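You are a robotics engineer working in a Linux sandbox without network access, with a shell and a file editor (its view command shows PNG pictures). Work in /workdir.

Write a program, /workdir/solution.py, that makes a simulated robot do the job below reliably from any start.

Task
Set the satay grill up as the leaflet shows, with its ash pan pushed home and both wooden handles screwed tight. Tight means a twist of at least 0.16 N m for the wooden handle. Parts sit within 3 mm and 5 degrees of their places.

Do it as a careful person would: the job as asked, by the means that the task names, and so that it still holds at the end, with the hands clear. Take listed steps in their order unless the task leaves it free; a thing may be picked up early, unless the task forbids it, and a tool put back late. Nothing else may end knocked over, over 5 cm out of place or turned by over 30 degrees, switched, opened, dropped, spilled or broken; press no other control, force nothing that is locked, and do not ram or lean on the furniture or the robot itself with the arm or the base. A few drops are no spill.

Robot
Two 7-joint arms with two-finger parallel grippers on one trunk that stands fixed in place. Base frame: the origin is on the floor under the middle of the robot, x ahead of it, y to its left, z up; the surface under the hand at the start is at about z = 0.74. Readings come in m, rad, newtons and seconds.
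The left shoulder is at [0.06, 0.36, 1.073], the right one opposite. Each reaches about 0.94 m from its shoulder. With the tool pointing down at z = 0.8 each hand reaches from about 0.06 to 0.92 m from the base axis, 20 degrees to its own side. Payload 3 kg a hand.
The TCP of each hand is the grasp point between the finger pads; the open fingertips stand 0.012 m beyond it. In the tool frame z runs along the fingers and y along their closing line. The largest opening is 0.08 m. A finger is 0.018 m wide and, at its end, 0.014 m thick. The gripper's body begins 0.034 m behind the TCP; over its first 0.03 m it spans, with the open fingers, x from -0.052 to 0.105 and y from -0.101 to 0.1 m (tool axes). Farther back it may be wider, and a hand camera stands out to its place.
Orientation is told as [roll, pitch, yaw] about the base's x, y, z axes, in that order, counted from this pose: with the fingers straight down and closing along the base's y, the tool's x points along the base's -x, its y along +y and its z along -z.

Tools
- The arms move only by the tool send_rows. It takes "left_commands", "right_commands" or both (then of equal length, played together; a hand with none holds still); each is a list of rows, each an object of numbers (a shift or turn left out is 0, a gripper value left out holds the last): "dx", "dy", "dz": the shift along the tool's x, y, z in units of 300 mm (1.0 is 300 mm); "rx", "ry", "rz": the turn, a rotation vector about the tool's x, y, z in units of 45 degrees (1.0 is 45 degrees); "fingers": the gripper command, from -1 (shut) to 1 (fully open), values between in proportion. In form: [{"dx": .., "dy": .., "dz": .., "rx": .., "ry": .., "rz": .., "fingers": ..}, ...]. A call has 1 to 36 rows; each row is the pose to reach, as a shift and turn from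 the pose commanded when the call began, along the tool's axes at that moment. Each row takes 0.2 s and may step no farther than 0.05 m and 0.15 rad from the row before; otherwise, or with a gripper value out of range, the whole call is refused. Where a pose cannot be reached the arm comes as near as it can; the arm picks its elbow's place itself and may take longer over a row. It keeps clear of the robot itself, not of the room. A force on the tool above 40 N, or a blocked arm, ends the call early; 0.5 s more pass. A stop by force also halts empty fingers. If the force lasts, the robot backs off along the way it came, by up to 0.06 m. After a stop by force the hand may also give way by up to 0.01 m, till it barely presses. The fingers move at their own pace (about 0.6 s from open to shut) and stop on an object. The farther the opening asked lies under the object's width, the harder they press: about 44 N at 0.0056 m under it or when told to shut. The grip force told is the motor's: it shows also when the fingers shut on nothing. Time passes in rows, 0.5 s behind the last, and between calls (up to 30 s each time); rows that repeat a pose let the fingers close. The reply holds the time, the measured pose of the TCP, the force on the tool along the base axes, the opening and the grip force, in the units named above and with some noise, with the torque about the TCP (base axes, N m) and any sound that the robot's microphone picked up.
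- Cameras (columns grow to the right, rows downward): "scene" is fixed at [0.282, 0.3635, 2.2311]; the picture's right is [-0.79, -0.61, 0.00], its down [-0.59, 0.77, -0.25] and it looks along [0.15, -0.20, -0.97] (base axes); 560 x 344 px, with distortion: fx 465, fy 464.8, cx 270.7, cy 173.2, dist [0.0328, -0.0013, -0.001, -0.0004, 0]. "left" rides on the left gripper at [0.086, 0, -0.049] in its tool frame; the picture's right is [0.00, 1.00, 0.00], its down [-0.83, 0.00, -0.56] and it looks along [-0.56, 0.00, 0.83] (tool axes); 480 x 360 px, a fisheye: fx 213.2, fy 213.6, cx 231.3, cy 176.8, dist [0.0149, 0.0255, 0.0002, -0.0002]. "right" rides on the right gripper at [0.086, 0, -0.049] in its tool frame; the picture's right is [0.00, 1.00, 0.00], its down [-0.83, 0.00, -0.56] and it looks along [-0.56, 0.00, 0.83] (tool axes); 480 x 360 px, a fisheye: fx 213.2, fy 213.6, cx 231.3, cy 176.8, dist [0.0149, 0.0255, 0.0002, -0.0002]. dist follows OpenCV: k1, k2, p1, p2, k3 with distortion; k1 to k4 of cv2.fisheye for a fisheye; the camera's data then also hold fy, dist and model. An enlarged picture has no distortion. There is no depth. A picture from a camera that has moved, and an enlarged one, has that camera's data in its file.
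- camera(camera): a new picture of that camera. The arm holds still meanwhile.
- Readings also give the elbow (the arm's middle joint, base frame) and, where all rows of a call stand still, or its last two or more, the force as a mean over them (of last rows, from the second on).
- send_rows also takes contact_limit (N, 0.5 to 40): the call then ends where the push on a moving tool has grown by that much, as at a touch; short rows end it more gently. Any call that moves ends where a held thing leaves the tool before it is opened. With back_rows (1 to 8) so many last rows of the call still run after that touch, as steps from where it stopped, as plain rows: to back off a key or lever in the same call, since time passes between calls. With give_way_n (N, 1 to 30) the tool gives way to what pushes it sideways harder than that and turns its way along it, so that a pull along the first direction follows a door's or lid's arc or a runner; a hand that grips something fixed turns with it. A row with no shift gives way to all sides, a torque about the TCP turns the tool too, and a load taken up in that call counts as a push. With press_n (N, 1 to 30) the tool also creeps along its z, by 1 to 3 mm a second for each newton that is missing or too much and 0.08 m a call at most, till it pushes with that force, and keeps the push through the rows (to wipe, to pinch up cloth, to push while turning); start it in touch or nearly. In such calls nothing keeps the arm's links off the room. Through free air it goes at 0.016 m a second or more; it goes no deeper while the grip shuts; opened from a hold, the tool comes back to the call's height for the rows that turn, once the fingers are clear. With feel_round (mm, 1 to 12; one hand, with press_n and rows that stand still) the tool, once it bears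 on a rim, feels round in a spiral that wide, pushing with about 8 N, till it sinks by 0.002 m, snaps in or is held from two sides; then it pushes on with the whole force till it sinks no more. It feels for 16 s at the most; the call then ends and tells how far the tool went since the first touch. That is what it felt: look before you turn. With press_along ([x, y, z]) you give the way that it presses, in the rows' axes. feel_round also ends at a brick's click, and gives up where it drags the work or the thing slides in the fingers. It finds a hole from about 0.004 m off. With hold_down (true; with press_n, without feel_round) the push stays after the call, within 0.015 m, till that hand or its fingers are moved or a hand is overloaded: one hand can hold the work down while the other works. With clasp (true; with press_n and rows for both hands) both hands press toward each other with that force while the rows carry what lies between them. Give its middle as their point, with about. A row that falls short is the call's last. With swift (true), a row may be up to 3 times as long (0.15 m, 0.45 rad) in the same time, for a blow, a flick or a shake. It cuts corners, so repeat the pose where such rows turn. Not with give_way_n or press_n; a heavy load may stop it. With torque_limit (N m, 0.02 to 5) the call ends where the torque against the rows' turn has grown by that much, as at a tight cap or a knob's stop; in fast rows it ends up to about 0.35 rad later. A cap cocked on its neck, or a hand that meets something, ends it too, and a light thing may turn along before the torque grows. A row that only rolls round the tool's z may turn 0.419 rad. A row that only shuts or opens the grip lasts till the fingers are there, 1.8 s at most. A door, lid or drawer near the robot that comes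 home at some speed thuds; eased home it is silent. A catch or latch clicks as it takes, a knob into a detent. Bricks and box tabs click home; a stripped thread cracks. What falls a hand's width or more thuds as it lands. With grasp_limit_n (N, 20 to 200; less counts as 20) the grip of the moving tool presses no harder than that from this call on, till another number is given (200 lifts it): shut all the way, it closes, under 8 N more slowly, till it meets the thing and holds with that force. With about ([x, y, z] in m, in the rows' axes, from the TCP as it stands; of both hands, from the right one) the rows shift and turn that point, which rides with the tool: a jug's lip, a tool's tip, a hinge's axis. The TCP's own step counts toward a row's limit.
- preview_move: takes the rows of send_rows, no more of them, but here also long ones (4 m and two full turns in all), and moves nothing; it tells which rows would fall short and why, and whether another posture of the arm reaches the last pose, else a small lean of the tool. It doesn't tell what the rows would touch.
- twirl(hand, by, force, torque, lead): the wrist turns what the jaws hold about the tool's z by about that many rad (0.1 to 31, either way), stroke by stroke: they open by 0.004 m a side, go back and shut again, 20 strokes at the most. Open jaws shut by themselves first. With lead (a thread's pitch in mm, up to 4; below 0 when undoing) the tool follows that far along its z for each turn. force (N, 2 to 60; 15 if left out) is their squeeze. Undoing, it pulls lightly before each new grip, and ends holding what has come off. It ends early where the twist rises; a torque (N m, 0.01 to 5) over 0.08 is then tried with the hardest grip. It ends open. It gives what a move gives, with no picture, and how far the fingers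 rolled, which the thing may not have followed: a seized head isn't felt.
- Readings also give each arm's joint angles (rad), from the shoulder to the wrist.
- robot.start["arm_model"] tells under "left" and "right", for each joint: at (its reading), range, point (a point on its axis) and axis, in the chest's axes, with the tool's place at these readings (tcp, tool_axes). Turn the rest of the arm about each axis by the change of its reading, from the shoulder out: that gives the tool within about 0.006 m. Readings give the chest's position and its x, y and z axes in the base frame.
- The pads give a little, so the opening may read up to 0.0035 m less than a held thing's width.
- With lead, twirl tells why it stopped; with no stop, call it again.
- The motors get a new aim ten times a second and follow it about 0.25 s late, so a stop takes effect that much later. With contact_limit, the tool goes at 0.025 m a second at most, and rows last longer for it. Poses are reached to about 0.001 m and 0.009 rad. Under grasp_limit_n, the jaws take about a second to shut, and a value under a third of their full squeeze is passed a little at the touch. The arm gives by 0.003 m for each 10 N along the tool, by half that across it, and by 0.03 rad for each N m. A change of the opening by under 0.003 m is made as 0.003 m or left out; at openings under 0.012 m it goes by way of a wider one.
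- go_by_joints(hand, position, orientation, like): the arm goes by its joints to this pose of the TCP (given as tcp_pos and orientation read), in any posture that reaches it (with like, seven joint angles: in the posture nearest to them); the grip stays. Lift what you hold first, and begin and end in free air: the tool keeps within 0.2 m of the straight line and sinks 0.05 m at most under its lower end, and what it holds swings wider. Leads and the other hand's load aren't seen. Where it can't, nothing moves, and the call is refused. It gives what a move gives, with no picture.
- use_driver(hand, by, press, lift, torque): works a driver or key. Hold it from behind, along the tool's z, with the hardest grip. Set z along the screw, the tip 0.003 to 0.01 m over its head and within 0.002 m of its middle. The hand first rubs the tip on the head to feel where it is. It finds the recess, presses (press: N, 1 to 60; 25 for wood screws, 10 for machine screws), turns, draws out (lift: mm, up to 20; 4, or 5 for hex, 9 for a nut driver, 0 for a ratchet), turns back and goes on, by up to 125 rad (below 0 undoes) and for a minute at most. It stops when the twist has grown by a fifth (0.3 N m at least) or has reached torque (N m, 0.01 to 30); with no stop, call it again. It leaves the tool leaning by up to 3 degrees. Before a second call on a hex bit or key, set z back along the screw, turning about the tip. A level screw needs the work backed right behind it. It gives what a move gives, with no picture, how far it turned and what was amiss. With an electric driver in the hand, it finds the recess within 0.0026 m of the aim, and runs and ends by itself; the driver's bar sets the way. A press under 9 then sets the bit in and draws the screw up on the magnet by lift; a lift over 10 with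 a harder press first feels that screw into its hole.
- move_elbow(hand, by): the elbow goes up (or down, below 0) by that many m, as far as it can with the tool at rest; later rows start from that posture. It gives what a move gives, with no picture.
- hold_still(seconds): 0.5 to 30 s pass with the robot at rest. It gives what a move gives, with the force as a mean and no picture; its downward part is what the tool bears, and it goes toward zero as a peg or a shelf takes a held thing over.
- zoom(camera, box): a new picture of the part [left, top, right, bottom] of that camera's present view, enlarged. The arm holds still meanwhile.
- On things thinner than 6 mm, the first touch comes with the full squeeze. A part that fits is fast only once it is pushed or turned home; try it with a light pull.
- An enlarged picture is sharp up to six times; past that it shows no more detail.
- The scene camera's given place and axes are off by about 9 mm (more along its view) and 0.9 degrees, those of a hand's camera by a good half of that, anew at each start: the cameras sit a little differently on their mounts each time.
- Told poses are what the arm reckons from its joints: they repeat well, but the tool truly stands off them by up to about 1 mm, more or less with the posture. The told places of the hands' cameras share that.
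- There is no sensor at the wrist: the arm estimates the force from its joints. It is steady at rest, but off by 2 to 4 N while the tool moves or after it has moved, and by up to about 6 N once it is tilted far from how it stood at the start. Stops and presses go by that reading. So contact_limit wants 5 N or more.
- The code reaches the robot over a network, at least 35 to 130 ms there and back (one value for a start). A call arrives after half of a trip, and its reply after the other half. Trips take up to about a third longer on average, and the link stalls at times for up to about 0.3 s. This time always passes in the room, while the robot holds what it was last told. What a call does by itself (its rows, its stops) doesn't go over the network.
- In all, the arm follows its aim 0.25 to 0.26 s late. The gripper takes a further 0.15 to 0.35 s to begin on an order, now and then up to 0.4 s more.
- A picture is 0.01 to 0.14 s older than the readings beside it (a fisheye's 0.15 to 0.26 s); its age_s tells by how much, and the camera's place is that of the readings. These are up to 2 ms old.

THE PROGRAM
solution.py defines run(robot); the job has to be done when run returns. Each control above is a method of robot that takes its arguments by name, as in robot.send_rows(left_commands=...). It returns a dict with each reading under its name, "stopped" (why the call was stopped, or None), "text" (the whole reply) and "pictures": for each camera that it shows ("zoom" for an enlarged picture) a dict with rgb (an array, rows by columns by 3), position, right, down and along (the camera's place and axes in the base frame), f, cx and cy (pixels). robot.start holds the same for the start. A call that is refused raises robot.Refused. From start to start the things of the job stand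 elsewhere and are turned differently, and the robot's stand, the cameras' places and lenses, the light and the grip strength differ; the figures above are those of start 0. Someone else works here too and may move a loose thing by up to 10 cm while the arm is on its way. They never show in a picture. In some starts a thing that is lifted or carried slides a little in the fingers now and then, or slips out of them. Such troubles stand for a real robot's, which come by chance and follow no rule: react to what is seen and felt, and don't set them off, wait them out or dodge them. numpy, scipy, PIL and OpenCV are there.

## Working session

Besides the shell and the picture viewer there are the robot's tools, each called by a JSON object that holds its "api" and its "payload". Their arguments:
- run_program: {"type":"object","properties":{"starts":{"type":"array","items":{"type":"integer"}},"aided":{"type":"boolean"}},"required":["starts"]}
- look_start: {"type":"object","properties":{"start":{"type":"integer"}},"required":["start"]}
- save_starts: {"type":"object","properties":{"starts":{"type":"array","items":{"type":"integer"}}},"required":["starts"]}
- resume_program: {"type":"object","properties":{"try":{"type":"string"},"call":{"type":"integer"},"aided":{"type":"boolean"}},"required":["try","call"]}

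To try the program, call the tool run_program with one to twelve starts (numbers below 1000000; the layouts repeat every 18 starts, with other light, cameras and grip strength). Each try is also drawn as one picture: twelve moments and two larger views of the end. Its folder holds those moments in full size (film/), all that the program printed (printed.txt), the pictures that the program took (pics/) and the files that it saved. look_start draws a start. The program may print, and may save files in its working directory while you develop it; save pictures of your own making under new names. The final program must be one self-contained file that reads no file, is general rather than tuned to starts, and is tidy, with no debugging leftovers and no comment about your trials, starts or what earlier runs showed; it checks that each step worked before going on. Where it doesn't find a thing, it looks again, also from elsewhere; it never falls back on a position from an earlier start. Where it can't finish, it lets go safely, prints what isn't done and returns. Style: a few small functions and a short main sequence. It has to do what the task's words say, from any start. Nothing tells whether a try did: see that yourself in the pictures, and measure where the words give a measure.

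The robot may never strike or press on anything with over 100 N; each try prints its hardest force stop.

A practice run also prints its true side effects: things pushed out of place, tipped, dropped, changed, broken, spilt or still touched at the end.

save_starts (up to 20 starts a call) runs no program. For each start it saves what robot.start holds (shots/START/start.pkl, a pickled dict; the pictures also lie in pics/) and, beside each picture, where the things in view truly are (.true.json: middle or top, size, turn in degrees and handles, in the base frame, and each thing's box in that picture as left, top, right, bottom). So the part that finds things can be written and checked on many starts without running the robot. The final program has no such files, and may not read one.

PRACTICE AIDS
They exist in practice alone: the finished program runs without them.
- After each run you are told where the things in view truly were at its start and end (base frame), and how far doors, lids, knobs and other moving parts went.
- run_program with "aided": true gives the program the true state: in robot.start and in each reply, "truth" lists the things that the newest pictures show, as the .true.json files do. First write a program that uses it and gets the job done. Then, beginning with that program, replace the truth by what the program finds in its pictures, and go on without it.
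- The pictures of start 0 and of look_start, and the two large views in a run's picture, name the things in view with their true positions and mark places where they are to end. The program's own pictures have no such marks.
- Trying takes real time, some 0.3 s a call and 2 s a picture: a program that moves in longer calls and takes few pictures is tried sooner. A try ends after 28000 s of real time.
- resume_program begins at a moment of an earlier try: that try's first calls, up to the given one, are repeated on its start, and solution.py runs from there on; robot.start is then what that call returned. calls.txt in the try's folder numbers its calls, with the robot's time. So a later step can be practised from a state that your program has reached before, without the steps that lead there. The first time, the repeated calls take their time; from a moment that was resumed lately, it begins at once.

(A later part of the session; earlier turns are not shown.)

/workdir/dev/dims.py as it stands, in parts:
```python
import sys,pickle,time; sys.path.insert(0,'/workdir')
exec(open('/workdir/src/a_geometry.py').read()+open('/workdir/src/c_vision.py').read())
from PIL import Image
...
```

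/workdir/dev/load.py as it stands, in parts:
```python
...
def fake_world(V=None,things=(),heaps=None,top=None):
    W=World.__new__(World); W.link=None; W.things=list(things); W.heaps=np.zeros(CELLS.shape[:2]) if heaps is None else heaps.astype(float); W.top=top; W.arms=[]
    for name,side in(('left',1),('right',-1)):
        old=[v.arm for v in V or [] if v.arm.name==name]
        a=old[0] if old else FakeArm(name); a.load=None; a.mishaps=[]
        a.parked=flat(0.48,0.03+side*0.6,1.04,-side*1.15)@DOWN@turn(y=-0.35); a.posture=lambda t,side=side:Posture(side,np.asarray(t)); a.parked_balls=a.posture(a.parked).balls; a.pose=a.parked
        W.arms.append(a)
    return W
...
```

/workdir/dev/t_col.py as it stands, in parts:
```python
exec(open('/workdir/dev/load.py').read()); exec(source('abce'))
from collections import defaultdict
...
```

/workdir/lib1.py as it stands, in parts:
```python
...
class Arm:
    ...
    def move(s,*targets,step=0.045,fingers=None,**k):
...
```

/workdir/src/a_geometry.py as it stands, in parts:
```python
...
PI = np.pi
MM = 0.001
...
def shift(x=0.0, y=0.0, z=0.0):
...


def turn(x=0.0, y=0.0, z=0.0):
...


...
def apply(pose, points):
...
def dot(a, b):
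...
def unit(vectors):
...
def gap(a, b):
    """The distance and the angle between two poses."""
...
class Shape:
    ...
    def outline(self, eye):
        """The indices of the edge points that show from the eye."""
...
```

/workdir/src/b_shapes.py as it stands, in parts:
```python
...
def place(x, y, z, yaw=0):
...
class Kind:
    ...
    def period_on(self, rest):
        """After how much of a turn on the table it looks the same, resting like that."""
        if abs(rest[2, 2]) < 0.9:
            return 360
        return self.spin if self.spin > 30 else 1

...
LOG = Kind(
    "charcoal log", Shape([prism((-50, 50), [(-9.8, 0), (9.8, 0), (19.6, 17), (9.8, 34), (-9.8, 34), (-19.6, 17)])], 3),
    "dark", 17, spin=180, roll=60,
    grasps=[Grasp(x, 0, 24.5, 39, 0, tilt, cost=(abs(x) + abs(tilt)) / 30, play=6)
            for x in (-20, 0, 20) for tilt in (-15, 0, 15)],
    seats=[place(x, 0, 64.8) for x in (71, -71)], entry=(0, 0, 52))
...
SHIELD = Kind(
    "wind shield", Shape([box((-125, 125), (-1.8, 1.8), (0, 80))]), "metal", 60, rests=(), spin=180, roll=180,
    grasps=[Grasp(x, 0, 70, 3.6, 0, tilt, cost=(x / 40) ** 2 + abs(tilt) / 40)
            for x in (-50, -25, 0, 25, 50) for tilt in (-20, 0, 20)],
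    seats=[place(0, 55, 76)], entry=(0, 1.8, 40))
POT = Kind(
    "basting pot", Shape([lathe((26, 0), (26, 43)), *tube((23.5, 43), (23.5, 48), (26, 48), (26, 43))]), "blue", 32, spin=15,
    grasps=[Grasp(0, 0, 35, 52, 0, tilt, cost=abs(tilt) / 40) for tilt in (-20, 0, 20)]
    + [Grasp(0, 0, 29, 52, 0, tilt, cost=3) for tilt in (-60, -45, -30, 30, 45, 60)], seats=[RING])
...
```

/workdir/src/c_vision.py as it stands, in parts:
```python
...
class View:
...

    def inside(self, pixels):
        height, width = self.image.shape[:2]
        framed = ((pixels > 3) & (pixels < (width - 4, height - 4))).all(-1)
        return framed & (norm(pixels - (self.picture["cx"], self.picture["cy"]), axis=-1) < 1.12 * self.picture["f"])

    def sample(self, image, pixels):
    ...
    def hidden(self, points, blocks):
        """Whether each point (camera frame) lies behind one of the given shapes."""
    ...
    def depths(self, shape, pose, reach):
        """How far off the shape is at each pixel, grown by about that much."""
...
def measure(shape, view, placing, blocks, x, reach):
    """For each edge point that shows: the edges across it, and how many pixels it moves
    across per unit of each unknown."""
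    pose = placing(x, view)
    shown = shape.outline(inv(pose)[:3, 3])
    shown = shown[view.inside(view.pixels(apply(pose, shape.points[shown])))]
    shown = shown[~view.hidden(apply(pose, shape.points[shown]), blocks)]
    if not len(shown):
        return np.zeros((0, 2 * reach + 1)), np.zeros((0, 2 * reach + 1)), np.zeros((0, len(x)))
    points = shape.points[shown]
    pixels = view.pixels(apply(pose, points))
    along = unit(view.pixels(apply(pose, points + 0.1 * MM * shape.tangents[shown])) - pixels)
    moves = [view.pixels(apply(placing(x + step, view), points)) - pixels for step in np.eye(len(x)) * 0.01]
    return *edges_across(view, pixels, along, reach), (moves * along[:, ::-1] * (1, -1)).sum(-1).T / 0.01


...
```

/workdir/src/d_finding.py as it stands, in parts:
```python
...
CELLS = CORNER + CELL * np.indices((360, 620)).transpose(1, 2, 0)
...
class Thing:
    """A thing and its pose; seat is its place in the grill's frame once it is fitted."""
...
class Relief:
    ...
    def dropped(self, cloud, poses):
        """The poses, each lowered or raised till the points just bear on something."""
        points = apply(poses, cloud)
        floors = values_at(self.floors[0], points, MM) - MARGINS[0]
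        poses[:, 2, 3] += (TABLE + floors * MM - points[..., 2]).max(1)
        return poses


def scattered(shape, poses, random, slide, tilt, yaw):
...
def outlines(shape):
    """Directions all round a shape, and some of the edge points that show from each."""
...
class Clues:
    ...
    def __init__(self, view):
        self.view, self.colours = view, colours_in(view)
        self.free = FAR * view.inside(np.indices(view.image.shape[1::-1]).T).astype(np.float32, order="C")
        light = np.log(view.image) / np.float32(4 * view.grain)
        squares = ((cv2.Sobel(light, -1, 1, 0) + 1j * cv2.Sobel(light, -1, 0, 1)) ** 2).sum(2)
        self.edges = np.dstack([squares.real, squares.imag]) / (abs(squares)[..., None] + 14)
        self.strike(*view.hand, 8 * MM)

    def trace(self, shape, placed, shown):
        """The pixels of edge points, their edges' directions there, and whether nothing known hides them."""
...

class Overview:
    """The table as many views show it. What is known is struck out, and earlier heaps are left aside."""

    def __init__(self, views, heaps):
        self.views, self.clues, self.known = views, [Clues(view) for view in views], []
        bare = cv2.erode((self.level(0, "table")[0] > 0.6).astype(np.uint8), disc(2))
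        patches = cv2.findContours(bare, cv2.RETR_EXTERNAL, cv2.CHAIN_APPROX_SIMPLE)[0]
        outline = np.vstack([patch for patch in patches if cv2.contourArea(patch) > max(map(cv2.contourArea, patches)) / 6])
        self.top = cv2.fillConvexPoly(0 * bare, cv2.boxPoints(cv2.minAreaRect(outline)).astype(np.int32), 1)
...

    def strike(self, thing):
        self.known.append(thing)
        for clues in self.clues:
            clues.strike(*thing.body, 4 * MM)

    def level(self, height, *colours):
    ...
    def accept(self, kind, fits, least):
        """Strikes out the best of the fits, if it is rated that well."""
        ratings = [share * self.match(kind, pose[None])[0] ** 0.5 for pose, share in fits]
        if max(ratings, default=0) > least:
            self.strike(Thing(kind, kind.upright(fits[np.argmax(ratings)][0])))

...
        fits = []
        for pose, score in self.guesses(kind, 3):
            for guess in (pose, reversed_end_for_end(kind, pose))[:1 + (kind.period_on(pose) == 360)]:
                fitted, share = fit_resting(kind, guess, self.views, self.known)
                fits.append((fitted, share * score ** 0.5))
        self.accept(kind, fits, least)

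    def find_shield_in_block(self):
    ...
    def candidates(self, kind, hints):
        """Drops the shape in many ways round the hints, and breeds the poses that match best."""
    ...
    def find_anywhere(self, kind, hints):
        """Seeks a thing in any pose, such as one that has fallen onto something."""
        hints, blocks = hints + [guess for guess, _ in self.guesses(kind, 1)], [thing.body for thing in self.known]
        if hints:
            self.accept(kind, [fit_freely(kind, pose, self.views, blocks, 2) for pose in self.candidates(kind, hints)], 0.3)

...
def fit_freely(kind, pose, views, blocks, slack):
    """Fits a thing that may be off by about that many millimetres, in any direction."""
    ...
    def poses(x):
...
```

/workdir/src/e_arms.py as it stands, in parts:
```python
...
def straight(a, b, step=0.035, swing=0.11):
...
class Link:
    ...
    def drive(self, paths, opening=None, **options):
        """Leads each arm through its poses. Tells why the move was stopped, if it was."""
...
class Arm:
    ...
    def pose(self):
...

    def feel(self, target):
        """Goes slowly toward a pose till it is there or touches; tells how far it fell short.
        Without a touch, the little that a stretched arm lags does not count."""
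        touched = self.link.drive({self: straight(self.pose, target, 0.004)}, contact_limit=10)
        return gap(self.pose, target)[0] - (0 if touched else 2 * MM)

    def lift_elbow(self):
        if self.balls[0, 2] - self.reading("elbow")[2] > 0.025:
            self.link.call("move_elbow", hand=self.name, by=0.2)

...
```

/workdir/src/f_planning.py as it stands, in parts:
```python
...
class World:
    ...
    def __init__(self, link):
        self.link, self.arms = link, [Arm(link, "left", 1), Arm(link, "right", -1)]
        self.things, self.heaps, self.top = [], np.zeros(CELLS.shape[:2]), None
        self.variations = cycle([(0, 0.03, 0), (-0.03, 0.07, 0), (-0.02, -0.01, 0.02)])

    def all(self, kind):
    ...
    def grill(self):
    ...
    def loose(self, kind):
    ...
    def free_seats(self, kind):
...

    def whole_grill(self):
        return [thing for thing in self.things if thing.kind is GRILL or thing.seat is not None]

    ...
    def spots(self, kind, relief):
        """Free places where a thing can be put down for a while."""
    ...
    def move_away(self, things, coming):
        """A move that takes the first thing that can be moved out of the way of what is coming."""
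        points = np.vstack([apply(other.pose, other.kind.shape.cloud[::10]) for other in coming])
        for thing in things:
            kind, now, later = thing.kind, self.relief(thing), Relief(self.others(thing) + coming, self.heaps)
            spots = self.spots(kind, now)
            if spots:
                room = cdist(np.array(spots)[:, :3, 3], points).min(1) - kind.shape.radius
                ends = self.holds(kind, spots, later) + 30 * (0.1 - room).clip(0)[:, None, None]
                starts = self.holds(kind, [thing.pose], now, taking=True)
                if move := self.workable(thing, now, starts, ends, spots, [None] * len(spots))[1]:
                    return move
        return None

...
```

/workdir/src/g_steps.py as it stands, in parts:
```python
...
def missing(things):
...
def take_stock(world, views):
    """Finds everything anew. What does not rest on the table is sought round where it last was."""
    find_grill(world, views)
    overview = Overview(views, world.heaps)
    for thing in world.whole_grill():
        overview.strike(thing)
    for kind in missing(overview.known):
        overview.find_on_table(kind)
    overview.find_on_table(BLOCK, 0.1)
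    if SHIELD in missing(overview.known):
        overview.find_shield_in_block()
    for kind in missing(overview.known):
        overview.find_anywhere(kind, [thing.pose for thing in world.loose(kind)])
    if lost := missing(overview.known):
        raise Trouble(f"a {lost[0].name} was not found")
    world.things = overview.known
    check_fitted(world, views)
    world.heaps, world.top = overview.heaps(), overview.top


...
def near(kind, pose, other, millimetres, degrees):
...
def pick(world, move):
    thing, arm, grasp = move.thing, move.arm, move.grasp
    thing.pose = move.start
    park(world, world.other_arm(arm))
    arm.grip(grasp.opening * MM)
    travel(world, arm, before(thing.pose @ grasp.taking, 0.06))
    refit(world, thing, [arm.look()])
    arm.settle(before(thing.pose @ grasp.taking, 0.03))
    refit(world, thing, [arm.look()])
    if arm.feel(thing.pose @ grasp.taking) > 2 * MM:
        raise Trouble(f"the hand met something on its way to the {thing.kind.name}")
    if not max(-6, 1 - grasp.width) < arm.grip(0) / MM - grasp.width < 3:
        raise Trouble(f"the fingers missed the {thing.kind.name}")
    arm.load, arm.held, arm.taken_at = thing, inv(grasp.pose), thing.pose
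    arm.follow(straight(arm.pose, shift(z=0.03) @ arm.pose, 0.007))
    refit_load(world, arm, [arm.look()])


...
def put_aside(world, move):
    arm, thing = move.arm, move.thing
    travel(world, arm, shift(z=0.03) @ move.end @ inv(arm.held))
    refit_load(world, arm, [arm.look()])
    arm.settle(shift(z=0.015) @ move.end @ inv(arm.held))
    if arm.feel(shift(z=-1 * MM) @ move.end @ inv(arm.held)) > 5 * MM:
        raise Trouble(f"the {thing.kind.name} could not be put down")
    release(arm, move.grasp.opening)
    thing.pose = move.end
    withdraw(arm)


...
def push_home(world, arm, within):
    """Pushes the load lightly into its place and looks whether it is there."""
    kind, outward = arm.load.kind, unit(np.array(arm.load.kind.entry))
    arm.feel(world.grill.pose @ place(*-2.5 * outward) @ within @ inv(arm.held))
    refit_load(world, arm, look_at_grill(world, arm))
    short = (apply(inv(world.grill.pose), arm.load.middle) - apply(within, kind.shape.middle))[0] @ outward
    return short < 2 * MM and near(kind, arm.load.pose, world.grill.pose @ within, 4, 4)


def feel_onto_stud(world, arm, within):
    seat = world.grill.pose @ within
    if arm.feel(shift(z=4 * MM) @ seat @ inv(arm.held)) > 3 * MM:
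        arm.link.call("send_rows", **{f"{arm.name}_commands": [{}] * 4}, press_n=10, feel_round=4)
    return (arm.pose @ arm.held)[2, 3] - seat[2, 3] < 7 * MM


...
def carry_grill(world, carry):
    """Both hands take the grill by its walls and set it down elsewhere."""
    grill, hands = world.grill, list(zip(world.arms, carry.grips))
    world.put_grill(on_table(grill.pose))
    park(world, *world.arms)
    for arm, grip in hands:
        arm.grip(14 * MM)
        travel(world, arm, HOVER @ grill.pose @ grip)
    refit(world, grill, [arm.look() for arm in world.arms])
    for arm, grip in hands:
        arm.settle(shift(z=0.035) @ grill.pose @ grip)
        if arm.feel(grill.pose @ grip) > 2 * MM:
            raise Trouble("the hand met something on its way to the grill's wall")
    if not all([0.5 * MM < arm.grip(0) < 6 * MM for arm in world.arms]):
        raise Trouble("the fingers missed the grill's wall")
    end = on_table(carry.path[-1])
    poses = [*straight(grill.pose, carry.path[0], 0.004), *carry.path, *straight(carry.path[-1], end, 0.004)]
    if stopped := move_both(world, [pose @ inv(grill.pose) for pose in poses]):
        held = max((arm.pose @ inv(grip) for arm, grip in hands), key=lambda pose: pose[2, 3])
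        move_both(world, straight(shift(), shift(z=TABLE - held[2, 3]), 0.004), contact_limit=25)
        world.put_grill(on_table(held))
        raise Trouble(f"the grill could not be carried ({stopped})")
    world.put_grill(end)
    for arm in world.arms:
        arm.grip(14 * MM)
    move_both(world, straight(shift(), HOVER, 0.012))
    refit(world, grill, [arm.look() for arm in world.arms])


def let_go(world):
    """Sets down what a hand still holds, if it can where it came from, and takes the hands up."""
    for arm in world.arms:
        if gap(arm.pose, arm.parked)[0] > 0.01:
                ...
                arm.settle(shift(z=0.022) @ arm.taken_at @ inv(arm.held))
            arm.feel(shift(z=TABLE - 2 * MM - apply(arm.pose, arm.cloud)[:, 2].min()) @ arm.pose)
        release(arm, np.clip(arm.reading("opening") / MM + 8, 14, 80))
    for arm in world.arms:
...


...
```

View /tmp/a.png

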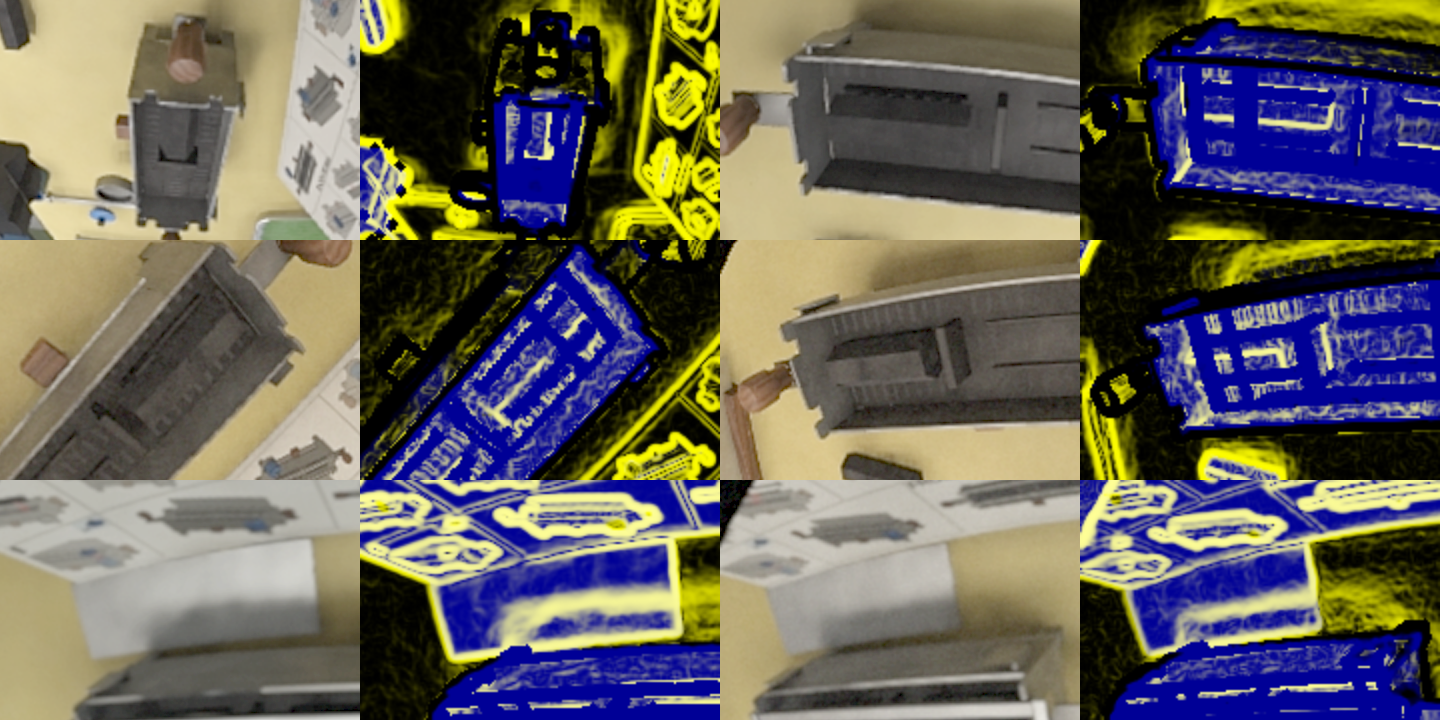

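```bash
cd /workdir && python - <<'EOF'
p='src/d_finding.py'; s=open(p).read()
a=s.index('        self.strike(*view.hand, 8 * MM)'); b=s.index('class Overview:')
s=s[:a]+'''        self.strike(*view.hand, [], 8 * MM)

    def strike(self, shape, pose, blocks, reach=4 * MM):
        placed = inv(self.view.pose) @ pose
        shown = shape.outline(inv(placed)[:3, 3])
        shown = shown[~self.view.hidden(apply(placed, shape.points[shown]), blocks)]
        pixels, along = self.view.trace(shape, placed, shown)
        cv2.polylines(self.edges, np.stack([pixels - along, pixels + along], 1).round().astype(np.int32), False, 0, 3)
        self.free = np.minimum(self.free, self.view.depths(shape, pose, reach))

    def match(self, kind, poses, blur):
        """How well the view agrees with a thing at each of the poses."""
        view, shape, placed = self.view, kind.shape, (inv(self.view.pose) @ poses).astype(np.float32)
        directions, shown = outlines(shape)
        shown = shown[((inv(placed)[:, :3, 3] - shape.middle) @ directions.T).argmax(1)]
        pixels, along = view.trace(shape, placed, shown)
        seen = norm(apply(placed, shape.points[shown]), axis=2) < view.sample(self.free, pixels) + 8 * MM
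        x, y = np.moveaxis(along, 2, 0)
        edges = dot(view.sample(cv2.GaussianBlur(self.edges, (0, 0), blur), pixels), np.dstack([y * y - x * x, -2 * x * y]))
        stuff = view.sample(self.colours[kind.colour], 0.7 * pixels + 0.3 * pixels.mean(1, keepdims=True))
        return (seen * edges[..., 0]).mean(1) * (0.1 + (seen * stuff).sum(1) / (seen.sum(1) + 1))


'''+s[b:]
s=s.replace('''    def strike(self, thing):
        self.known.append(thing)
        for clues in self.clues:
            clues.strike(*thing.body, 4 * MM)
''','''    def strike(self, *things):
        self.known += things
        for thing, clues in product(things, self.clues):
            clues.strike(*thing.body, [other.body for other in things if other is not thing])
''')
s=s.replace('''        ratings = [share * self.match(kind, pose[None])[0] ** 0.5 for pose, share in fits]
''','''        ratings = [share * self.match(kind, pose[None])[0] ** 0.5 * (1 + pose[2, 2] * (kind is POT) / 20) for pose, share in fits]
''')
s=s.replace('for pose in self.candidates(kind, hints)], 0.3)','for pose in self.candidates(kind, hints)], 0.2)')
s=s.replace('''        return poses

    def find_anywhere''','''        return [*poses, *hints]

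    def find_anywhere''')
s=s.replace('''        if hints:
            self.accept(kind, [fit_freely(kind, pose, self.views, blocks, 2) for pose in self.candidates(kind, hints)], 0.2)''','''        self.accept(kind, [fit_freely(kind, pose, self.views, blocks, 2) for pose in self.candidates(kind, hints)], 0.2)''')
s=s.replace('''    def find_on_table(self, kind, least=0.4):''','''    def find_on_table(self, kind, least=0.4):''')
open(p,'w').write(s)

p='src/c_vision.py'; s=open(p).read()
s=s.replace('''    def inside(self''','''    def trace(self, shape, pose, shown):
        """The pixels of some of a shape's edge points (pose: camera frame), and the edges' directions there."""
        pixels, ahead = (self.pixels(apply(pose, points.astype(pose.dtype)[shown]))
                         for points in (shape.points, shape.points + 0.5 * MM * shape.tangents))
        return pixels, unit(ahead - pixels)

    def inside(self''')
s=s.replace('''    points = shape.points[shown]
    pixels = view.pixels(apply(pose, points))
    along = unit(view.pixels(apply(pose, points + 0.1 * MM * shape.tangents[shown])) - pixels)
''','''    points, (pixels, along) = shape.points[shown], view.trace(shape, pose, shown)
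''')
open(p,'w').write(s)

p='src/b_shapes.py'; s=open(p).read()
s=s.replace('''"metal", 60, rests=(), spin=180, roll=180,''','''"metal", 3,
    rests=(place(0, 40, 1.8) @ turn(x=PI / 2),), spin=180, roll=180,''')
s=s.replace('''        if abs(rest[2, 2]) < 0.9:
            return 360
''','''        if abs(rest[2, 2]) < 0.9:
            return 180 if self.roll == 180 else 360
''')
open(p,'w').write(s)

p='src/g_steps.py'; s=open(p).read()
s=s.replace('''    for thing in world.whole_grill():
        overview.strike(thing)
    for kind in missing(overview.known):
        overview.find_on_table(kind)
    overview.find_on_table(BLOCK, 0.1)
    if SHIELD in missing(overview.known):
        overview.find_shield_in_block()
    for kind in missing(overview.known):
        overview.find_anywhere(kind, [thing.pose for thing in world.loose(kind)])
''','''    overview.strike(*world.whole_grill())
    for kind in missing(overview.known):
        overview.find_on_table(kind)
    overview.find_on_table(BLOCK, 0.2)
    if SHIELD in missing(overview.known):
        overview.find_shield_in_block()
    for kind in missing(overview.known):
        overview.find_anywhere(kind, world.hints(kind))
''')
s=s.replace('''    if arm.feel(thing.pose @ grasp.taking) > 2 * MM:''','''    if not arm.feel(thing.pose @ grasp.taking, 2):''')
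s=s.replace('''    if arm.feel(shift(z=-1 * MM) @ move.end @ inv(arm.held)) > 5 * MM:''','''    if not arm.feel(shift(z=-1 * MM) @ move.end @ inv(arm.held), 5):''')
s=s.replace('''    arm.feel(world.grill.pose @ place(*-2.5 * outward) @ within @ inv(arm.held))
''','''    felt_home = arm.feel(world.grill.pose @ place(*-2.5 * outward) @ within @ inv(arm.held), 3.5)
''')
s=s.replace('return short < 2 * MM and near(','return short < (2 + felt_home * (kind is LOG)) * MM and near(')
s=s.replace('''    if arm.feel(shift(z=4 * MM) @ seat @ inv(arm.held)) > 3 * MM:''','''    if not arm.feel(shift(z=4 * MM) @ seat @ inv(arm.held), 3):''')
s=s.replace('''        if arm.feel(grill.pose @ grip) > 2 * MM:''','''        if not arm.feel(grill.pose @ grip, 2):''')
s=s.replace('''[:, 2].min()) @ arm.pose)
''','''[:, 2].min()) @ arm.pose, 5)
        elif arm.load:
            world.fallen.append(Thing(arm.load.kind, arm.pose @ arm.held))
''')
open(p,'w').write(s)

p='src/e_arms.py'; s=open(p).read()
a=s.index('    def feel('); b=s.index('    def lift_elbow')
s=s[:a]+'''    def feel(self, target, within):
        """Goes slowly toward a pose till it is there or touches; tells whether it came within that many mm.
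        The force reading is rough, so it tries twice. Without a touch, a stretched arm may lag a little more."""
        for _ in range(2):
            touched = self.link.drive({self: straight(self.pose, target, 0.004)}, contact_limit=10)
            if gap(self.pose, target)[0] < (within if touched else within + 2) * MM:
                return True
        return False

'''+s[b:]
open(p,'w').write(s)

p='src/f_planning.py'; s=open(p).read()
s=s.replace('''        self.things, self.heaps, self.top = [], np.zeros(CELLS.shape[:2]), None
''','''        self.things, self.heaps, self.top = [], np.zeros(CELLS.shape[:2]), None
        self.fallen = []    # the things that slipped, each at the pose where it left the fingers
''')
s=s.replace('''    def whole_grill(self):''','''    def hints(self, kind):
        """The poses round which to seek a thing of that kind."""
        return ([thing.pose for thing in self.loose(kind) + self.fallen if thing.kind is kind]
                + [self.grill.pose @ seat for seat in self.free_seats(kind)])

    def whole_grill(self):''')
s=s.replace('''            spots = self.spots(kind, now)
            if spots:''','''            if spots := [spot for spot in self.spots(kind, now) if gap(spot, thing.pose)[0] > 0.04]:''')
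open(p,'w').write(s)
p='dev/load.py'; s=open(p).read()
s=s.replace("W.link=None;","W.link=None; W.fallen=[];")
open(p,'w').write(s)
EOF
(OMP_NUM_THREADS=1 python /tmp/ts4.py 0 > /tmp/o0.txt 2>&1 &  OMP_NUM_THREADS=1 python /tmp/ts4.py 1 > /tmp/o1.txt 2>&1; wait); cat /tmp/o0.txt /tmp/o1.txt | cut -c1-330; echo; cat runs/019*/log.txt runs/023*/log.txt | grep "fit refit " | grep -v "refit grill" | awk '{for(i=1;i<=NF;i++) if($i=="q") print $(i+1), $(i-1)}' | sort -n | head -24 | tr '\n' ';'
```

```text
 023_start72 296 log 0.54 log 0.02! pot 0.62 lid 0.46 bar 0.56 bar 0.54 shi 0.02! blo 0.37 shi 0.38 
    charcoal log: cand r 0.27 q 0.68 [0.18 0.18 0.16 0.14 0.13] err 1 | cand r 0.27 q 0.68 [0.18 0.17 0.16 0.14 0.13] err 1 | seat r 0.27 q 0.68 [0.17 0.17 0.15 0.14 0.13] err 1 | seat r 0.06 q 0.35 [0.05 0.04 0.03 0.01 0.01] err 143 | 
 023_start81 278 log 0.52 log 0.00! pot 0.50 lid 0.47 bar 0.61 bar 0.56 shi 0.01! blo 0.41 shi 0.54 
    charcoal log: cand r 0.13 q 0.38 [0.26 0.15 0.1  0.04 0.02] err 46 | cand r 0.13 q 0.36 [0.25 0.17 0.12 0.06 0.03] err 55 | seat r 0.18 q 0.57 [0.18 0.16 0.14 0.08 0.07] err 1 | seat r 0.05 q 0.40 [ 0.05  0.03  0.    0.   -0.  ] err 144 | 
 023_start89 670 shi 0.36! blo 0.66 shi 0.02! 
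    wind shield: cand r 0.52 q 0.84 [0.72 0.63 0.47 0.29 0.21] err 1 | cand r 0.52 q 0.84 [0.73 0.63 0.47 0.29 0.21] err 1 | seat r 0.12 q 0.43 [0.09 0.09 0.07 0.07 0.07] err 153 | 
 023_start85 390 pot 0.32! lid 0.48 bar 0.52 bar 0.09! shi 0.03! blo 0.41 shi 0.45 
    basting pot: cand r 0.69 q 0.84 [0.78 0.77 0.69 0.59 0.52] err 2 | cand r 0.68 q 0.84 [0.73 0.73 0.65 0.65 0.53] err 2 | seat r 0.03 q 0.36 [0.01 0.01 0.   0.   0.  ] err 157 | 
    skewer bar: cand r 0.57 q 0.80 [0.62 0.6  0.53 0.4  0.35] err 1 | cand r 0.57 q 0.80 [0.61 0.58 0.54 0.4  0.34] err 1 | seat r 0.10 q 0.42 [0.08 0.07 0.07 0.04 0.04] err 250 | seat r 0.08 q 0.43 [0.08 0.04 0.02 0.01 0.01] err 232 | 
 023_start76 342 log 0.59 log 0.01! pot 0.64 lid 0.49 bar 0.57 bar 0.55 shi 0.02! blo 0.47 shi 0.41 
    charcoal log: cand r 0.23 q 0.63 [0.18 0.15 0.13 0.11 0.1 ] err 1 | cand r 0.23 q 0.63 [0.18 0.15 0.13 0.11 0.1 ] err 1 | seat r 0.23 q 0.63 [0.18 0.14 0.12 0.11 0.09] err 1 | seat r 0.06 q 0.34 [ 0.07  0.05  0.03  0.02 -0.  ] err 142 | 
 023_start88 617 lid 0.00! shi 0.02! blo 0.30 shi 0.46 
    pot lid: cand r 0.29 q 0.82 [0.24 0.17 0.14 0.05 0.02] err 1 | cand r 0.28 q 0.82 [0.24 0.16 0.14 0.05 0.02] err 1 | seat r 0.28 q 0.82 [0.22 0.16 0.12 0.05 0.03] err 1 | 
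 023_start88 447 pot 0.51 lid 0.50 bar 0.29! shi 0.03! blo 0.30 shi 0.45 
    skewer bar: cand r 0.48 q 0.90 [0.57 0.55 0.49 0.46 0.41] err 2 | cand r 0.48 q 0.89 [0.58 0.56 0.49 0.46 0.41] err 2 | seat r 0.08 q 0.41 [0.08 0.05 0.03 0.02 0.02] err 59 | 
 023_start73 186 gra 0.56 pan 0.63 log 0.45 log 0.44 pot 0.55 lid 0.43 han 0.37! bar 0.54 bar 0.48 shi 0.09! blo 0.30 shi 0.49 
    wooden handle: cand r 0.43 q 0.83 [0.33 0.3  0.27 0.25 0.17] err 2 | cand r 0.43 q 0.84 [0.33 0.3  0.27 0.26 0.16] err 2 | seat r 0.00 q 0.24 [ 0.  0. -0. -0. -0.] err 295 | 

0.00 handle;0.03 handle;0.07 handle;0.08 pan;0.09 log;0.12 handle;0.43 handle;0.44 handle;0.47 handle;0.48 pan;0.49 handle;0.50 handle;0.54 handle;0.56 handle;0.58 grate;0.58 handle;0.60 grate;0.60 handle;0.61 grate;0.61 grate;0.61 handle;0.61 pan;0.62 grate;0.62 handle;
```

```bash
cd /workdir && ls && ls src dev && wc -l src/* && cat mk.sh && cat src/a_*.py src/b_*.py
```

```text
__pycache__
body.py
dev
lg.sh
lib0.py
lib1.py
mk.sh
pics
runs
shots
solution.py
src
start0
truthlib.py
dev:
body_survey.py
cal.pkl
cal2.pkl
cal3.pkl
dims.py
dims2.py
dims3.py
dims4.py
extra.py
he.npy
he2.npy
lay.py
load.py
log.py
m1.py
m2.py
refine.py
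show0.py
t_col.py
t_ik.py
tri.py
world0.pkl
world1.pkl
world10.pkl
world11.pkl
world12.pkl
world13.pkl
world14.pkl
world15.pkl
world16.pkl
world17.pkl
world2.pkl
world3.pkl
world4.pkl
world5.pkl
world6.pkl
world7.pkl
world8.pkl
world9.pkl

src:
a_geometry.py
b_shapes.py
c_vision.py
d_finding.py
e_arms.py
f_planning.py
g_steps.py
h_main.py
  169 src/a_geometry.py
  142 src/b_shapes.py
  152 src/c_vision.py
  302 src/d_finding.py
  190 src/e_arms.py
  320 src/f_planning.py
  354 src/g_steps.py
   20 src/h_main.py
 1649 total
#!/bin/bash
# mk.sh [try call] : development build;  mk.sh final : clean build
cd /workdir
if [ "$1" = final ]; then cat src/[a-h]_*.py > solution.py; exit; fi
cat src/[a-h]_*.py > solution.py
if [ -n "$1" ]; then echo "RESUME = ('$1', $2)" >> solution.py; else echo "RESUME = None" >> solution.py; fi
cat dev/log.py >> solution.py
[ -f dev/extra.py ] && cat dev/extra.py >> solution.py
python -m py_compile solution.py
"""Sets the satay grill up as its leaflet shows.

Every part is known by its shape. The hand cameras find the parts and fit these shapes to
the edges in their pictures; a planner then picks a hand and a grasp that are in reach and
clear of everything else. Poses are 4x4 matrices in the base frame; lengths are in metres,
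except in the shape tables, which are in millimetres.
"""
from contextlib import suppress
from dataclasses import dataclass
from functools import cache
from itertools import cycle, product

import cv2
import numpy as np
from numpy.linalg import inv, norm
from scipy.ndimage import gaussian_filter1d
from scipy.sparse.csgraph import dijkstra
from scipy.spatial import ConvexHull
from scipy.spatial.distance import cdist
from scipy.spatial.transform import Rotation

PI = np.pi
MM = 0.001
DEG = PI / 180
MM_AND_DEG = np.repeat([MM, DEG], 3)


class Trouble(Exception):
    """A step did not go as planned."""


# ---------------------------------------------------------------- poses and shapes

def shift(x=0.0, y=0.0, z=0.0):
    pose = np.eye(4)
    pose[:3, 3] = x, y, z
    return pose


def turn(x=0.0, y=0.0, z=0.0):
    pose = np.eye(4)
    pose[:3, :3] = Rotation.from_rotvec([x, y, z]).as_matrix()
    return pose


def flat(x, y, z, yaw):
    return shift(x, y, z) @ turn(z=yaw)


def nudge(twist):
    return shift(*twist[:3]) @ turn(*twist[3:])


def twist_of(pose):
    return np.r_[pose[:3, 3], Rotation.from_matrix(pose[:3, :3]).as_rotvec()]


def yaw_of(pose):
    return np.arctan2(pose[1, 0], pose[0, 0])


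def apply(pose, points):
    return np.atleast_2d(points) @ pose[..., :3, :3].swapaxes(-1, -2) + pose[..., None, :3, 3]


def dot(a, b):
    return (a * b).sum(-1, keepdims=True)


def unit(vectors):
    return vectors / (norm(vectors, axis=-1, keepdims=True) + 1e-9)


def gap(a, b):
    """The distance and the angle between two poses."""
    twist = twist_of(inv(a) @ b)
    return norm(twist[:3]), norm(twist[3:])


def between(a, b, count):
    """Poses at even steps on the straight way from a to b, with b as the last."""
    twist = twist_of(inv(a) @ b)
    return [a @ nudge(twist * i / count) for i in range(1, count + 1)]


def box(xs, ys, zs):
    return np.array(list(product(xs, ys, zs)), float)


def prism(xs, outline):
    return np.array([(x, y, z) for x in xs for y, z in outline], float)


def lathe(*profile, sides=range(32)):
    angles = np.array(sides) * PI / 16
    return np.array([(r * np.cos(a), r * np.sin(a), z) for r, z in profile for a in angles])


def tube(*section):
    return [lathe(*section, sides=(i, i + 1)) for i in range(32)]


def mirrored(*solids, signs=(-1, 1, 1)):
    return [*solids, *(solid * signs for solid in solids)]


class Shape:
    """Convex solids, with sample points along their edges and all over their faces."""

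    def __init__(self, solids, step=4):
        self.solids = [solid * MM for solid in solids]
        hulls = [ConvexHull(solid) for solid in self.solids]
        planes = [np.unique(hull.equations.round(7), axis=0) for hull in hulls]
        self.planes = np.vstack(planes)
        self.firsts = np.cumsum([0] + [len(p) for p in planes[:-1]])
        edges = np.array([edge for hull in hulls for edge in self.edges(hull, step * MM)])
        points, _, one, two = edges.transpose(1, 0, 2)
        bare = np.ones(len(edges), bool)
        for a, b in ((one, two), (two, one)):
            inward = a * (a * b).sum(1, keepdims=True) - b
            inward /= norm(inward, axis=1, keepdims=True)
            bare &= self.distance(points + 0.2 * MM * (inward + a / 2)) > 0
        self.points, self.tangents, self.one, self.two = edges[bare].transpose(1, 0, 2)
        skin = np.vstack([self.points] + [self.skin(hull) for hull in hulls])
        self.cloud = skin[np.unique((skin / (6 * MM)).round(), axis=0, return_index=True)[1]]
        self.sketch = self.cloud[np.linspace(0, len(self.cloud) - 1, 160).astype(int)]
        self.middle = (skin.min(0) + skin.max(0)) / 2
        self.radius = norm(skin - self.middle, axis=1).max()

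    @staticmethod
    def edges(hull, step):
        normals = hull.equations[:, :3]
        for i, j in ((i, j) for i, others in enumerate(hull.neighbors) for j in others if i < j):
            if normals[i] @ normals[j] < 0.9999:
                a, b = hull.points[np.intersect1d(hull.simplices[i], hull.simplices[j])]
                count = max(1, round(norm(b - a) / step))
                for t in (np.arange(count) + 0.5) / count:
                    yield a + t * (b - a), (b - a) / norm(b - a), normals[i], normals[j]

    @staticmethod
    def skin(hull):
        points = [hull.points]
        for corners in hull.points[hull.simplices]:
            count = int(norm(corners - corners[[1, 2, 0]], axis=1).max() / (6 * MM)) + 1
            i, j = np.triu_indices(count + 1)
            points.append(np.c_[i, j - i, count - j] @ corners / count)
        return np.vstack(points)

    def distance(self, points):
        """How far at least each point lies outside the shape (below 0: inside)."""
        heights = points @ self.planes[:, :3].T + self.planes[:, 3]
        return np.maximum.reduceat(heights, self.firsts, axis=1).min(1)

    def hides(self, points, eye, margin=0.0):
        """Whether the shape, grown by the margin, lies between each point and the eye."""
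        here = points @ self.planes[:, :3].T + self.planes[:, 3] - margin
        rate = (eye - points) @ self.planes[:, :3].T + 1e-12
        enter = np.maximum.reduceat(np.where(rate < 0, -here / rate, 0), self.firsts, axis=1)
        leave = np.minimum.reduceat(np.where(rate > 0, -here / rate, 2), self.firsts, axis=1)
        return ((enter.clip(0) < leave) & (leave < 1)).any(1)

    def outline(self, eye):
        """The indices of the edge points that show from the eye."""
        one, two = (((eye - self.points) * n).sum(1) > 0 for n in (self.one, self.two))
        sharp = (self.one * self.two).sum(1) < 0.8
        shown = np.flatnonzero((one != two) | (one & sharp))
        lifted = self.points + 0.1 * MM * (self.one + self.two)
        return shown[~self.hides(lifted[shown], eye)]



# ---------------------------------------------------------------- the parts and the hand

DOWN = turn(y=PI)


def place(x, y, z, yaw=0):
    return flat(x * MM, y * MM, z * MM, yaw * DEG)


class Grasp:
    """The tool's pose in a thing's frame, in mm and degrees: fingers down and closing along y,
    then turned by the yaw and tilted so that the hand's camera rises. The thing is that wide
    between the fingers. With a lean they come askew, and the thing rights itself in their grip."""

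    def __init__(self, x, y, z, width, yaw=0, tilt=0, lean=0, cost=0.0, play=9):
        self.pose = place(x, y, z, yaw) @ DOWN @ turn(y=tilt * DEG)
        self.taking = self.pose @ turn(x=lean * DEG)
        self.width, self.opening, self.cost = width, max(round(width) + play, 14), cost


@dataclass(eq=False)
class Kind:
    """A kind of thing. Lengths are in mm and angles in degrees."""
    name: str
    shape: Shape
    colour: str                 # the stuff that it shows from all sides
    height: float               # ... at this height over the table
    rests: tuple = (shift(),)   # how it may rest on the table
    spin: int = 360             # after how much of a turn about its own z it is the same; 30 or less: round
    roll: int = 360             # ... and about its own x
    grasps: tuple = ()
    seats: tuple = ()           # its places in the grill's frame
    entry: tuple = (0, 0, 25)   # from where it goes straight into its place

    @property
    def spins(self):
        return np.array([turn(z=angle * DEG) for angle in range(0, 360, self.spin)])

    def period_on(self, rest):
        """After how much of a turn on the table it looks the same, resting like that."""
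        if abs(rest[2, 2]) < 0.9:
            return 180 if self.roll == 180 else 360
        return self.spin if self.spin > 30 else 1

    def upright(self, pose):
        """Of the poses that look the same, the one with y most level and z highest."""
        axis, step = ((0, 0, DEG), 1) if self.spin <= 30 else ((DEG, 0, 0), self.roll)
        centre = shift(*self.shape.middle)
        same = [pose @ centre @ turn(*np.multiply(axis, angle)) @ inv(centre) for angle in range(0, 360, step)]
        return max(same, key=lambda other: other[2, 2] - abs(other[2, 1]))


def tooth(a, b):
    return prism((137, 140), [(a, 105), (a, 113), (a + 3, 117), (b - 3, 117), (b, 113), (b, 105)])


# x runs along the grill, y from the ash pan's slot to the clips of the wind shield.
GRILL = Kind("grill", Shape([
    box((-140, 140), (-52, 52), (30.3, 33.5)),
    box((-137, 137), (49, 52), (33.5, 105)),
    box((-92, 92), (-52, -49), (56.3, 105)),
    *mirrored(
        box((92, 137), (-52, -49), (33.5, 105)),
        box((137, 140), (-52, 52), (33.5, 105)),
        tooth(-52, -36), tooth(-24, 24), tooth(36, 52),
        box((92, 95), (-49, 49), (33.5, 60.7)),
        box((129.5, 137), (-49, 49), (57, 60.7)),
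        box((140, 212), (-14, 14), (76.5, 80)),
        lathe((4, 80), (4, 92.8), (3, 94), sides=range(0, 32, 2)) + (197, 0, 0),
        box((118, 136), (37, 50.7), (0, 30.3)),
        box((118, 136), (-50.7, -37), (0, 30.3)),
        box((108, 130), (52, 60.4), (73, 76)),
        box((127.5, 130), (52, 58), (76, 100)),
        prism((108, 130), [(58, 76), (60.4, 76), (60.4, 106), (58, 100)])),
    box((118, 140), (-60, -52), (54.2, 57.4)),
    lathe((31.1, 54.2), (31.1, 57.4)) + (138, -88, 0),
    *(wall + (138, -88, 0) for wall in tube((27, 57.4), (28.3, 72), (31.1, 72), (31.1, 57.4)))]),
    "metal", 75)
RING = place(138, -88, 57.4)
HANDLE = Kind(
    "wooden handle", Shape([lathe((12, 0), (12, 18)), lathe((12, 18), (16, 24), (16, 46), (12.7, 52))], 2),
    "wood", 16, rests=(place(-26.5, 0, 16) @ turn(y=PI / 2), shift()), spin=30,
    grasps=[Grasp(0, 0, 38, 32)] + [Grasp(3 * side, 0, 35, 32, 0, side * tilt, cost=tilt / 200)
                                    for side in (-1, 1) for tilt in (60, 75, 90, 105, 120)],
    seats=[place(x, 0, 80) for x in (197, -197)], entry=(0, 0, 24))
PAN = Kind(
    "ash pan", Shape([box((-97.8, 97.8), (-2.5, 0), (0, 24.5)), box((-14, 14), (-28.2, -2.5), (2.5, 22)),
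                      box((-88.2, 88.2), (0, 93.5), (0, 2.5)), *mirrored(box((85.7, 88.2), (2.5, 91), (2.5, 17))),
                      *(box((-88.2, 88.2), (y, y + 2.5), (2.5, 17)) for y in (0, 91))]),
    "metal", 14, grasps=[Grasp(0, -19, 19, 28, 90, -28), Grasp(0, -19, 19, 28, -90, 28)],
    seats=[place(0, -52, 33.5)], entry=(0, -106, 3))
GRATE = Kind(
    "fire grate", Shape([box((-134, 134), (-46.5, 46.5), (0, 3)), box((-4, 4), (-23.2, 23.2), (3, 33.2)),
                         *mirrored(*(box((25, 117), (y - 1.5, y + 1.5), (3, 11.3)) for y in (18, -18)))]),
    "dark", 4, spin=180, grasps=[Grasp(0, 0, 23, 8, 90), Grasp(0, 0, 25, 8, 90, 15, cost=1)],
    seats=[place(0, 0, 61.2)], entry=(0, 0, 65))
LOG = Kind(
    "charcoal log", Shape([prism((-50, 50), [(-9.8, 0), (9.8, 0), (19.6, 17), (9.8, 34), (-9.8, 34), (-19.6, 17)])], 3),
    "dark", 17, spin=180, roll=60,
    grasps=[Grasp(x, 0, 24.5, 39, 0, tilt, cost=(abs(x) + abs(tilt)) / 30, play=6)
            for x in (-20, 0, 20) for tilt in (-15, 0, 15)],
    seats=[place(x, 0, 64.8) for x in (71, -71)], entry=(0, 0, 52))
BAR = Kind(
    "skewer bar", Shape([box((-144.5, 144.5), (-4.8, 4.8), (4, 13.6)), *mirrored(box((144.5, 153), (-8.8, 8.8), (0, 17.6)))]),
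    "metal", 11, spin=180, roll=90,
    grasps=[Grasp(x, 0, 19.5 + abs(tilt) / 8, 10, 0, tilt, lean, (x / 45) ** 2 + (abs(tilt) + 2 * abs(lean)) / 12)
            for x in (-50, -25, 0, 25, 50) for tilt in (-20, 0, 20) for lean in (-10, 0, 10)],
    seats=[place(0, y, 101.2) for y in (30, -30)], entry=(0, 0, 24))
SHIELD = Kind(
    "wind shield", Shape([box((-125, 125), (-1.8, 1.8), (0, 80))]), "metal", 3,
    rests=(place(0, 40, 1.8) @ turn(x=PI / 2),), spin=180, roll=180,
    grasps=[Grasp(x, 0, 70, 3.6, 0, tilt, cost=(x / 40) ** 2 + abs(tilt) / 40)
            for x in (-50, -25, 0, 25, 50) for tilt in (-20, 0, 20)],
    seats=[place(0, 55, 76)], entry=(0, 1.8, 40))
POT = Kind(
    "basting pot", Shape([lathe((26, 0), (26, 43)), *tube((23.5, 43), (23.5, 48), (26, 48), (26, 43))]), "blue", 32, spin=15,
    grasps=[Grasp(0, 0, 35, 52, 0, tilt, cost=abs(tilt) / 40) for tilt in (-20, 0, 20)]
    + [Grasp(0, 0, 29, 52, 0, tilt, cost=3) for tilt in (-60, -45, -30, 30, 45, 60)], seats=[RING])
LID = Kind(
    "pot lid", Shape([lathe((19, 0), (21, 7)), lathe((26.3, 7), (26.3, 10)), lathe((7.9, 10), (7.9, 28), (6, 30))], 3),
    "blue", 9, spin=15, grasps=[Grasp(0, 0, 25 + abs(tilt) / 8, 16, 0, tilt, cost=abs(tilt) / 20) for tilt in (-20, 0, 20)],
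    seats=[RING @ place(0, 0, 41)], entry=(0, 0, 18))
BLOCK = Kind("slotted block", Shape(mirrored(box((-80, 80), (3.5, 22), (0, 25)), signs=(1, -1, 1))), "any", 15, spin=180)
LEAFLET_ORDER = [HANDLE, PAN, GRATE, LOG, BAR, SHIELD, POT, LID]
FINGERTIPS = Shape(mirrored(prism((40.5, 49.4), [(9.1, -5.6), (9.1, 9.3), (-9.1, 12.8), (-9.1, -5.6)])[:, [1, 0, 2]],
                            signs=(1, -1, 1)), 2)


@cache
def hand_shape(opening):
    """The hand in the tool's frame, for an opening in whole millimetres."""
    y = opening / 2
    finger = [box((-9.5, 9.5), (y, y + 15), (-7, 12)),
              np.vstack([box((-9.5, 9.5), (y + 8, y + 15), (-7,)), box((-11, 11), (y + 15, y + 26), (-23, -34))])]
    return Shape([
        *mirrored(*finger, signs=(1, -1, 1)),
        np.vstack([box((-20, 20), (-101, 101), (-34,)), box((-32, 32), (-104, 104), (-125,))]),
        box((-55, -28), (-18, 18), (-83, -44)),
        prism((-17, 17), [(25, -85), (25, -98), (92, -84), (110, -69), (95, -45)])[:, [1, 0, 2]],
        lathe((50, -100), (50, -300), sides=range(0, 32, 4))], 8)
```

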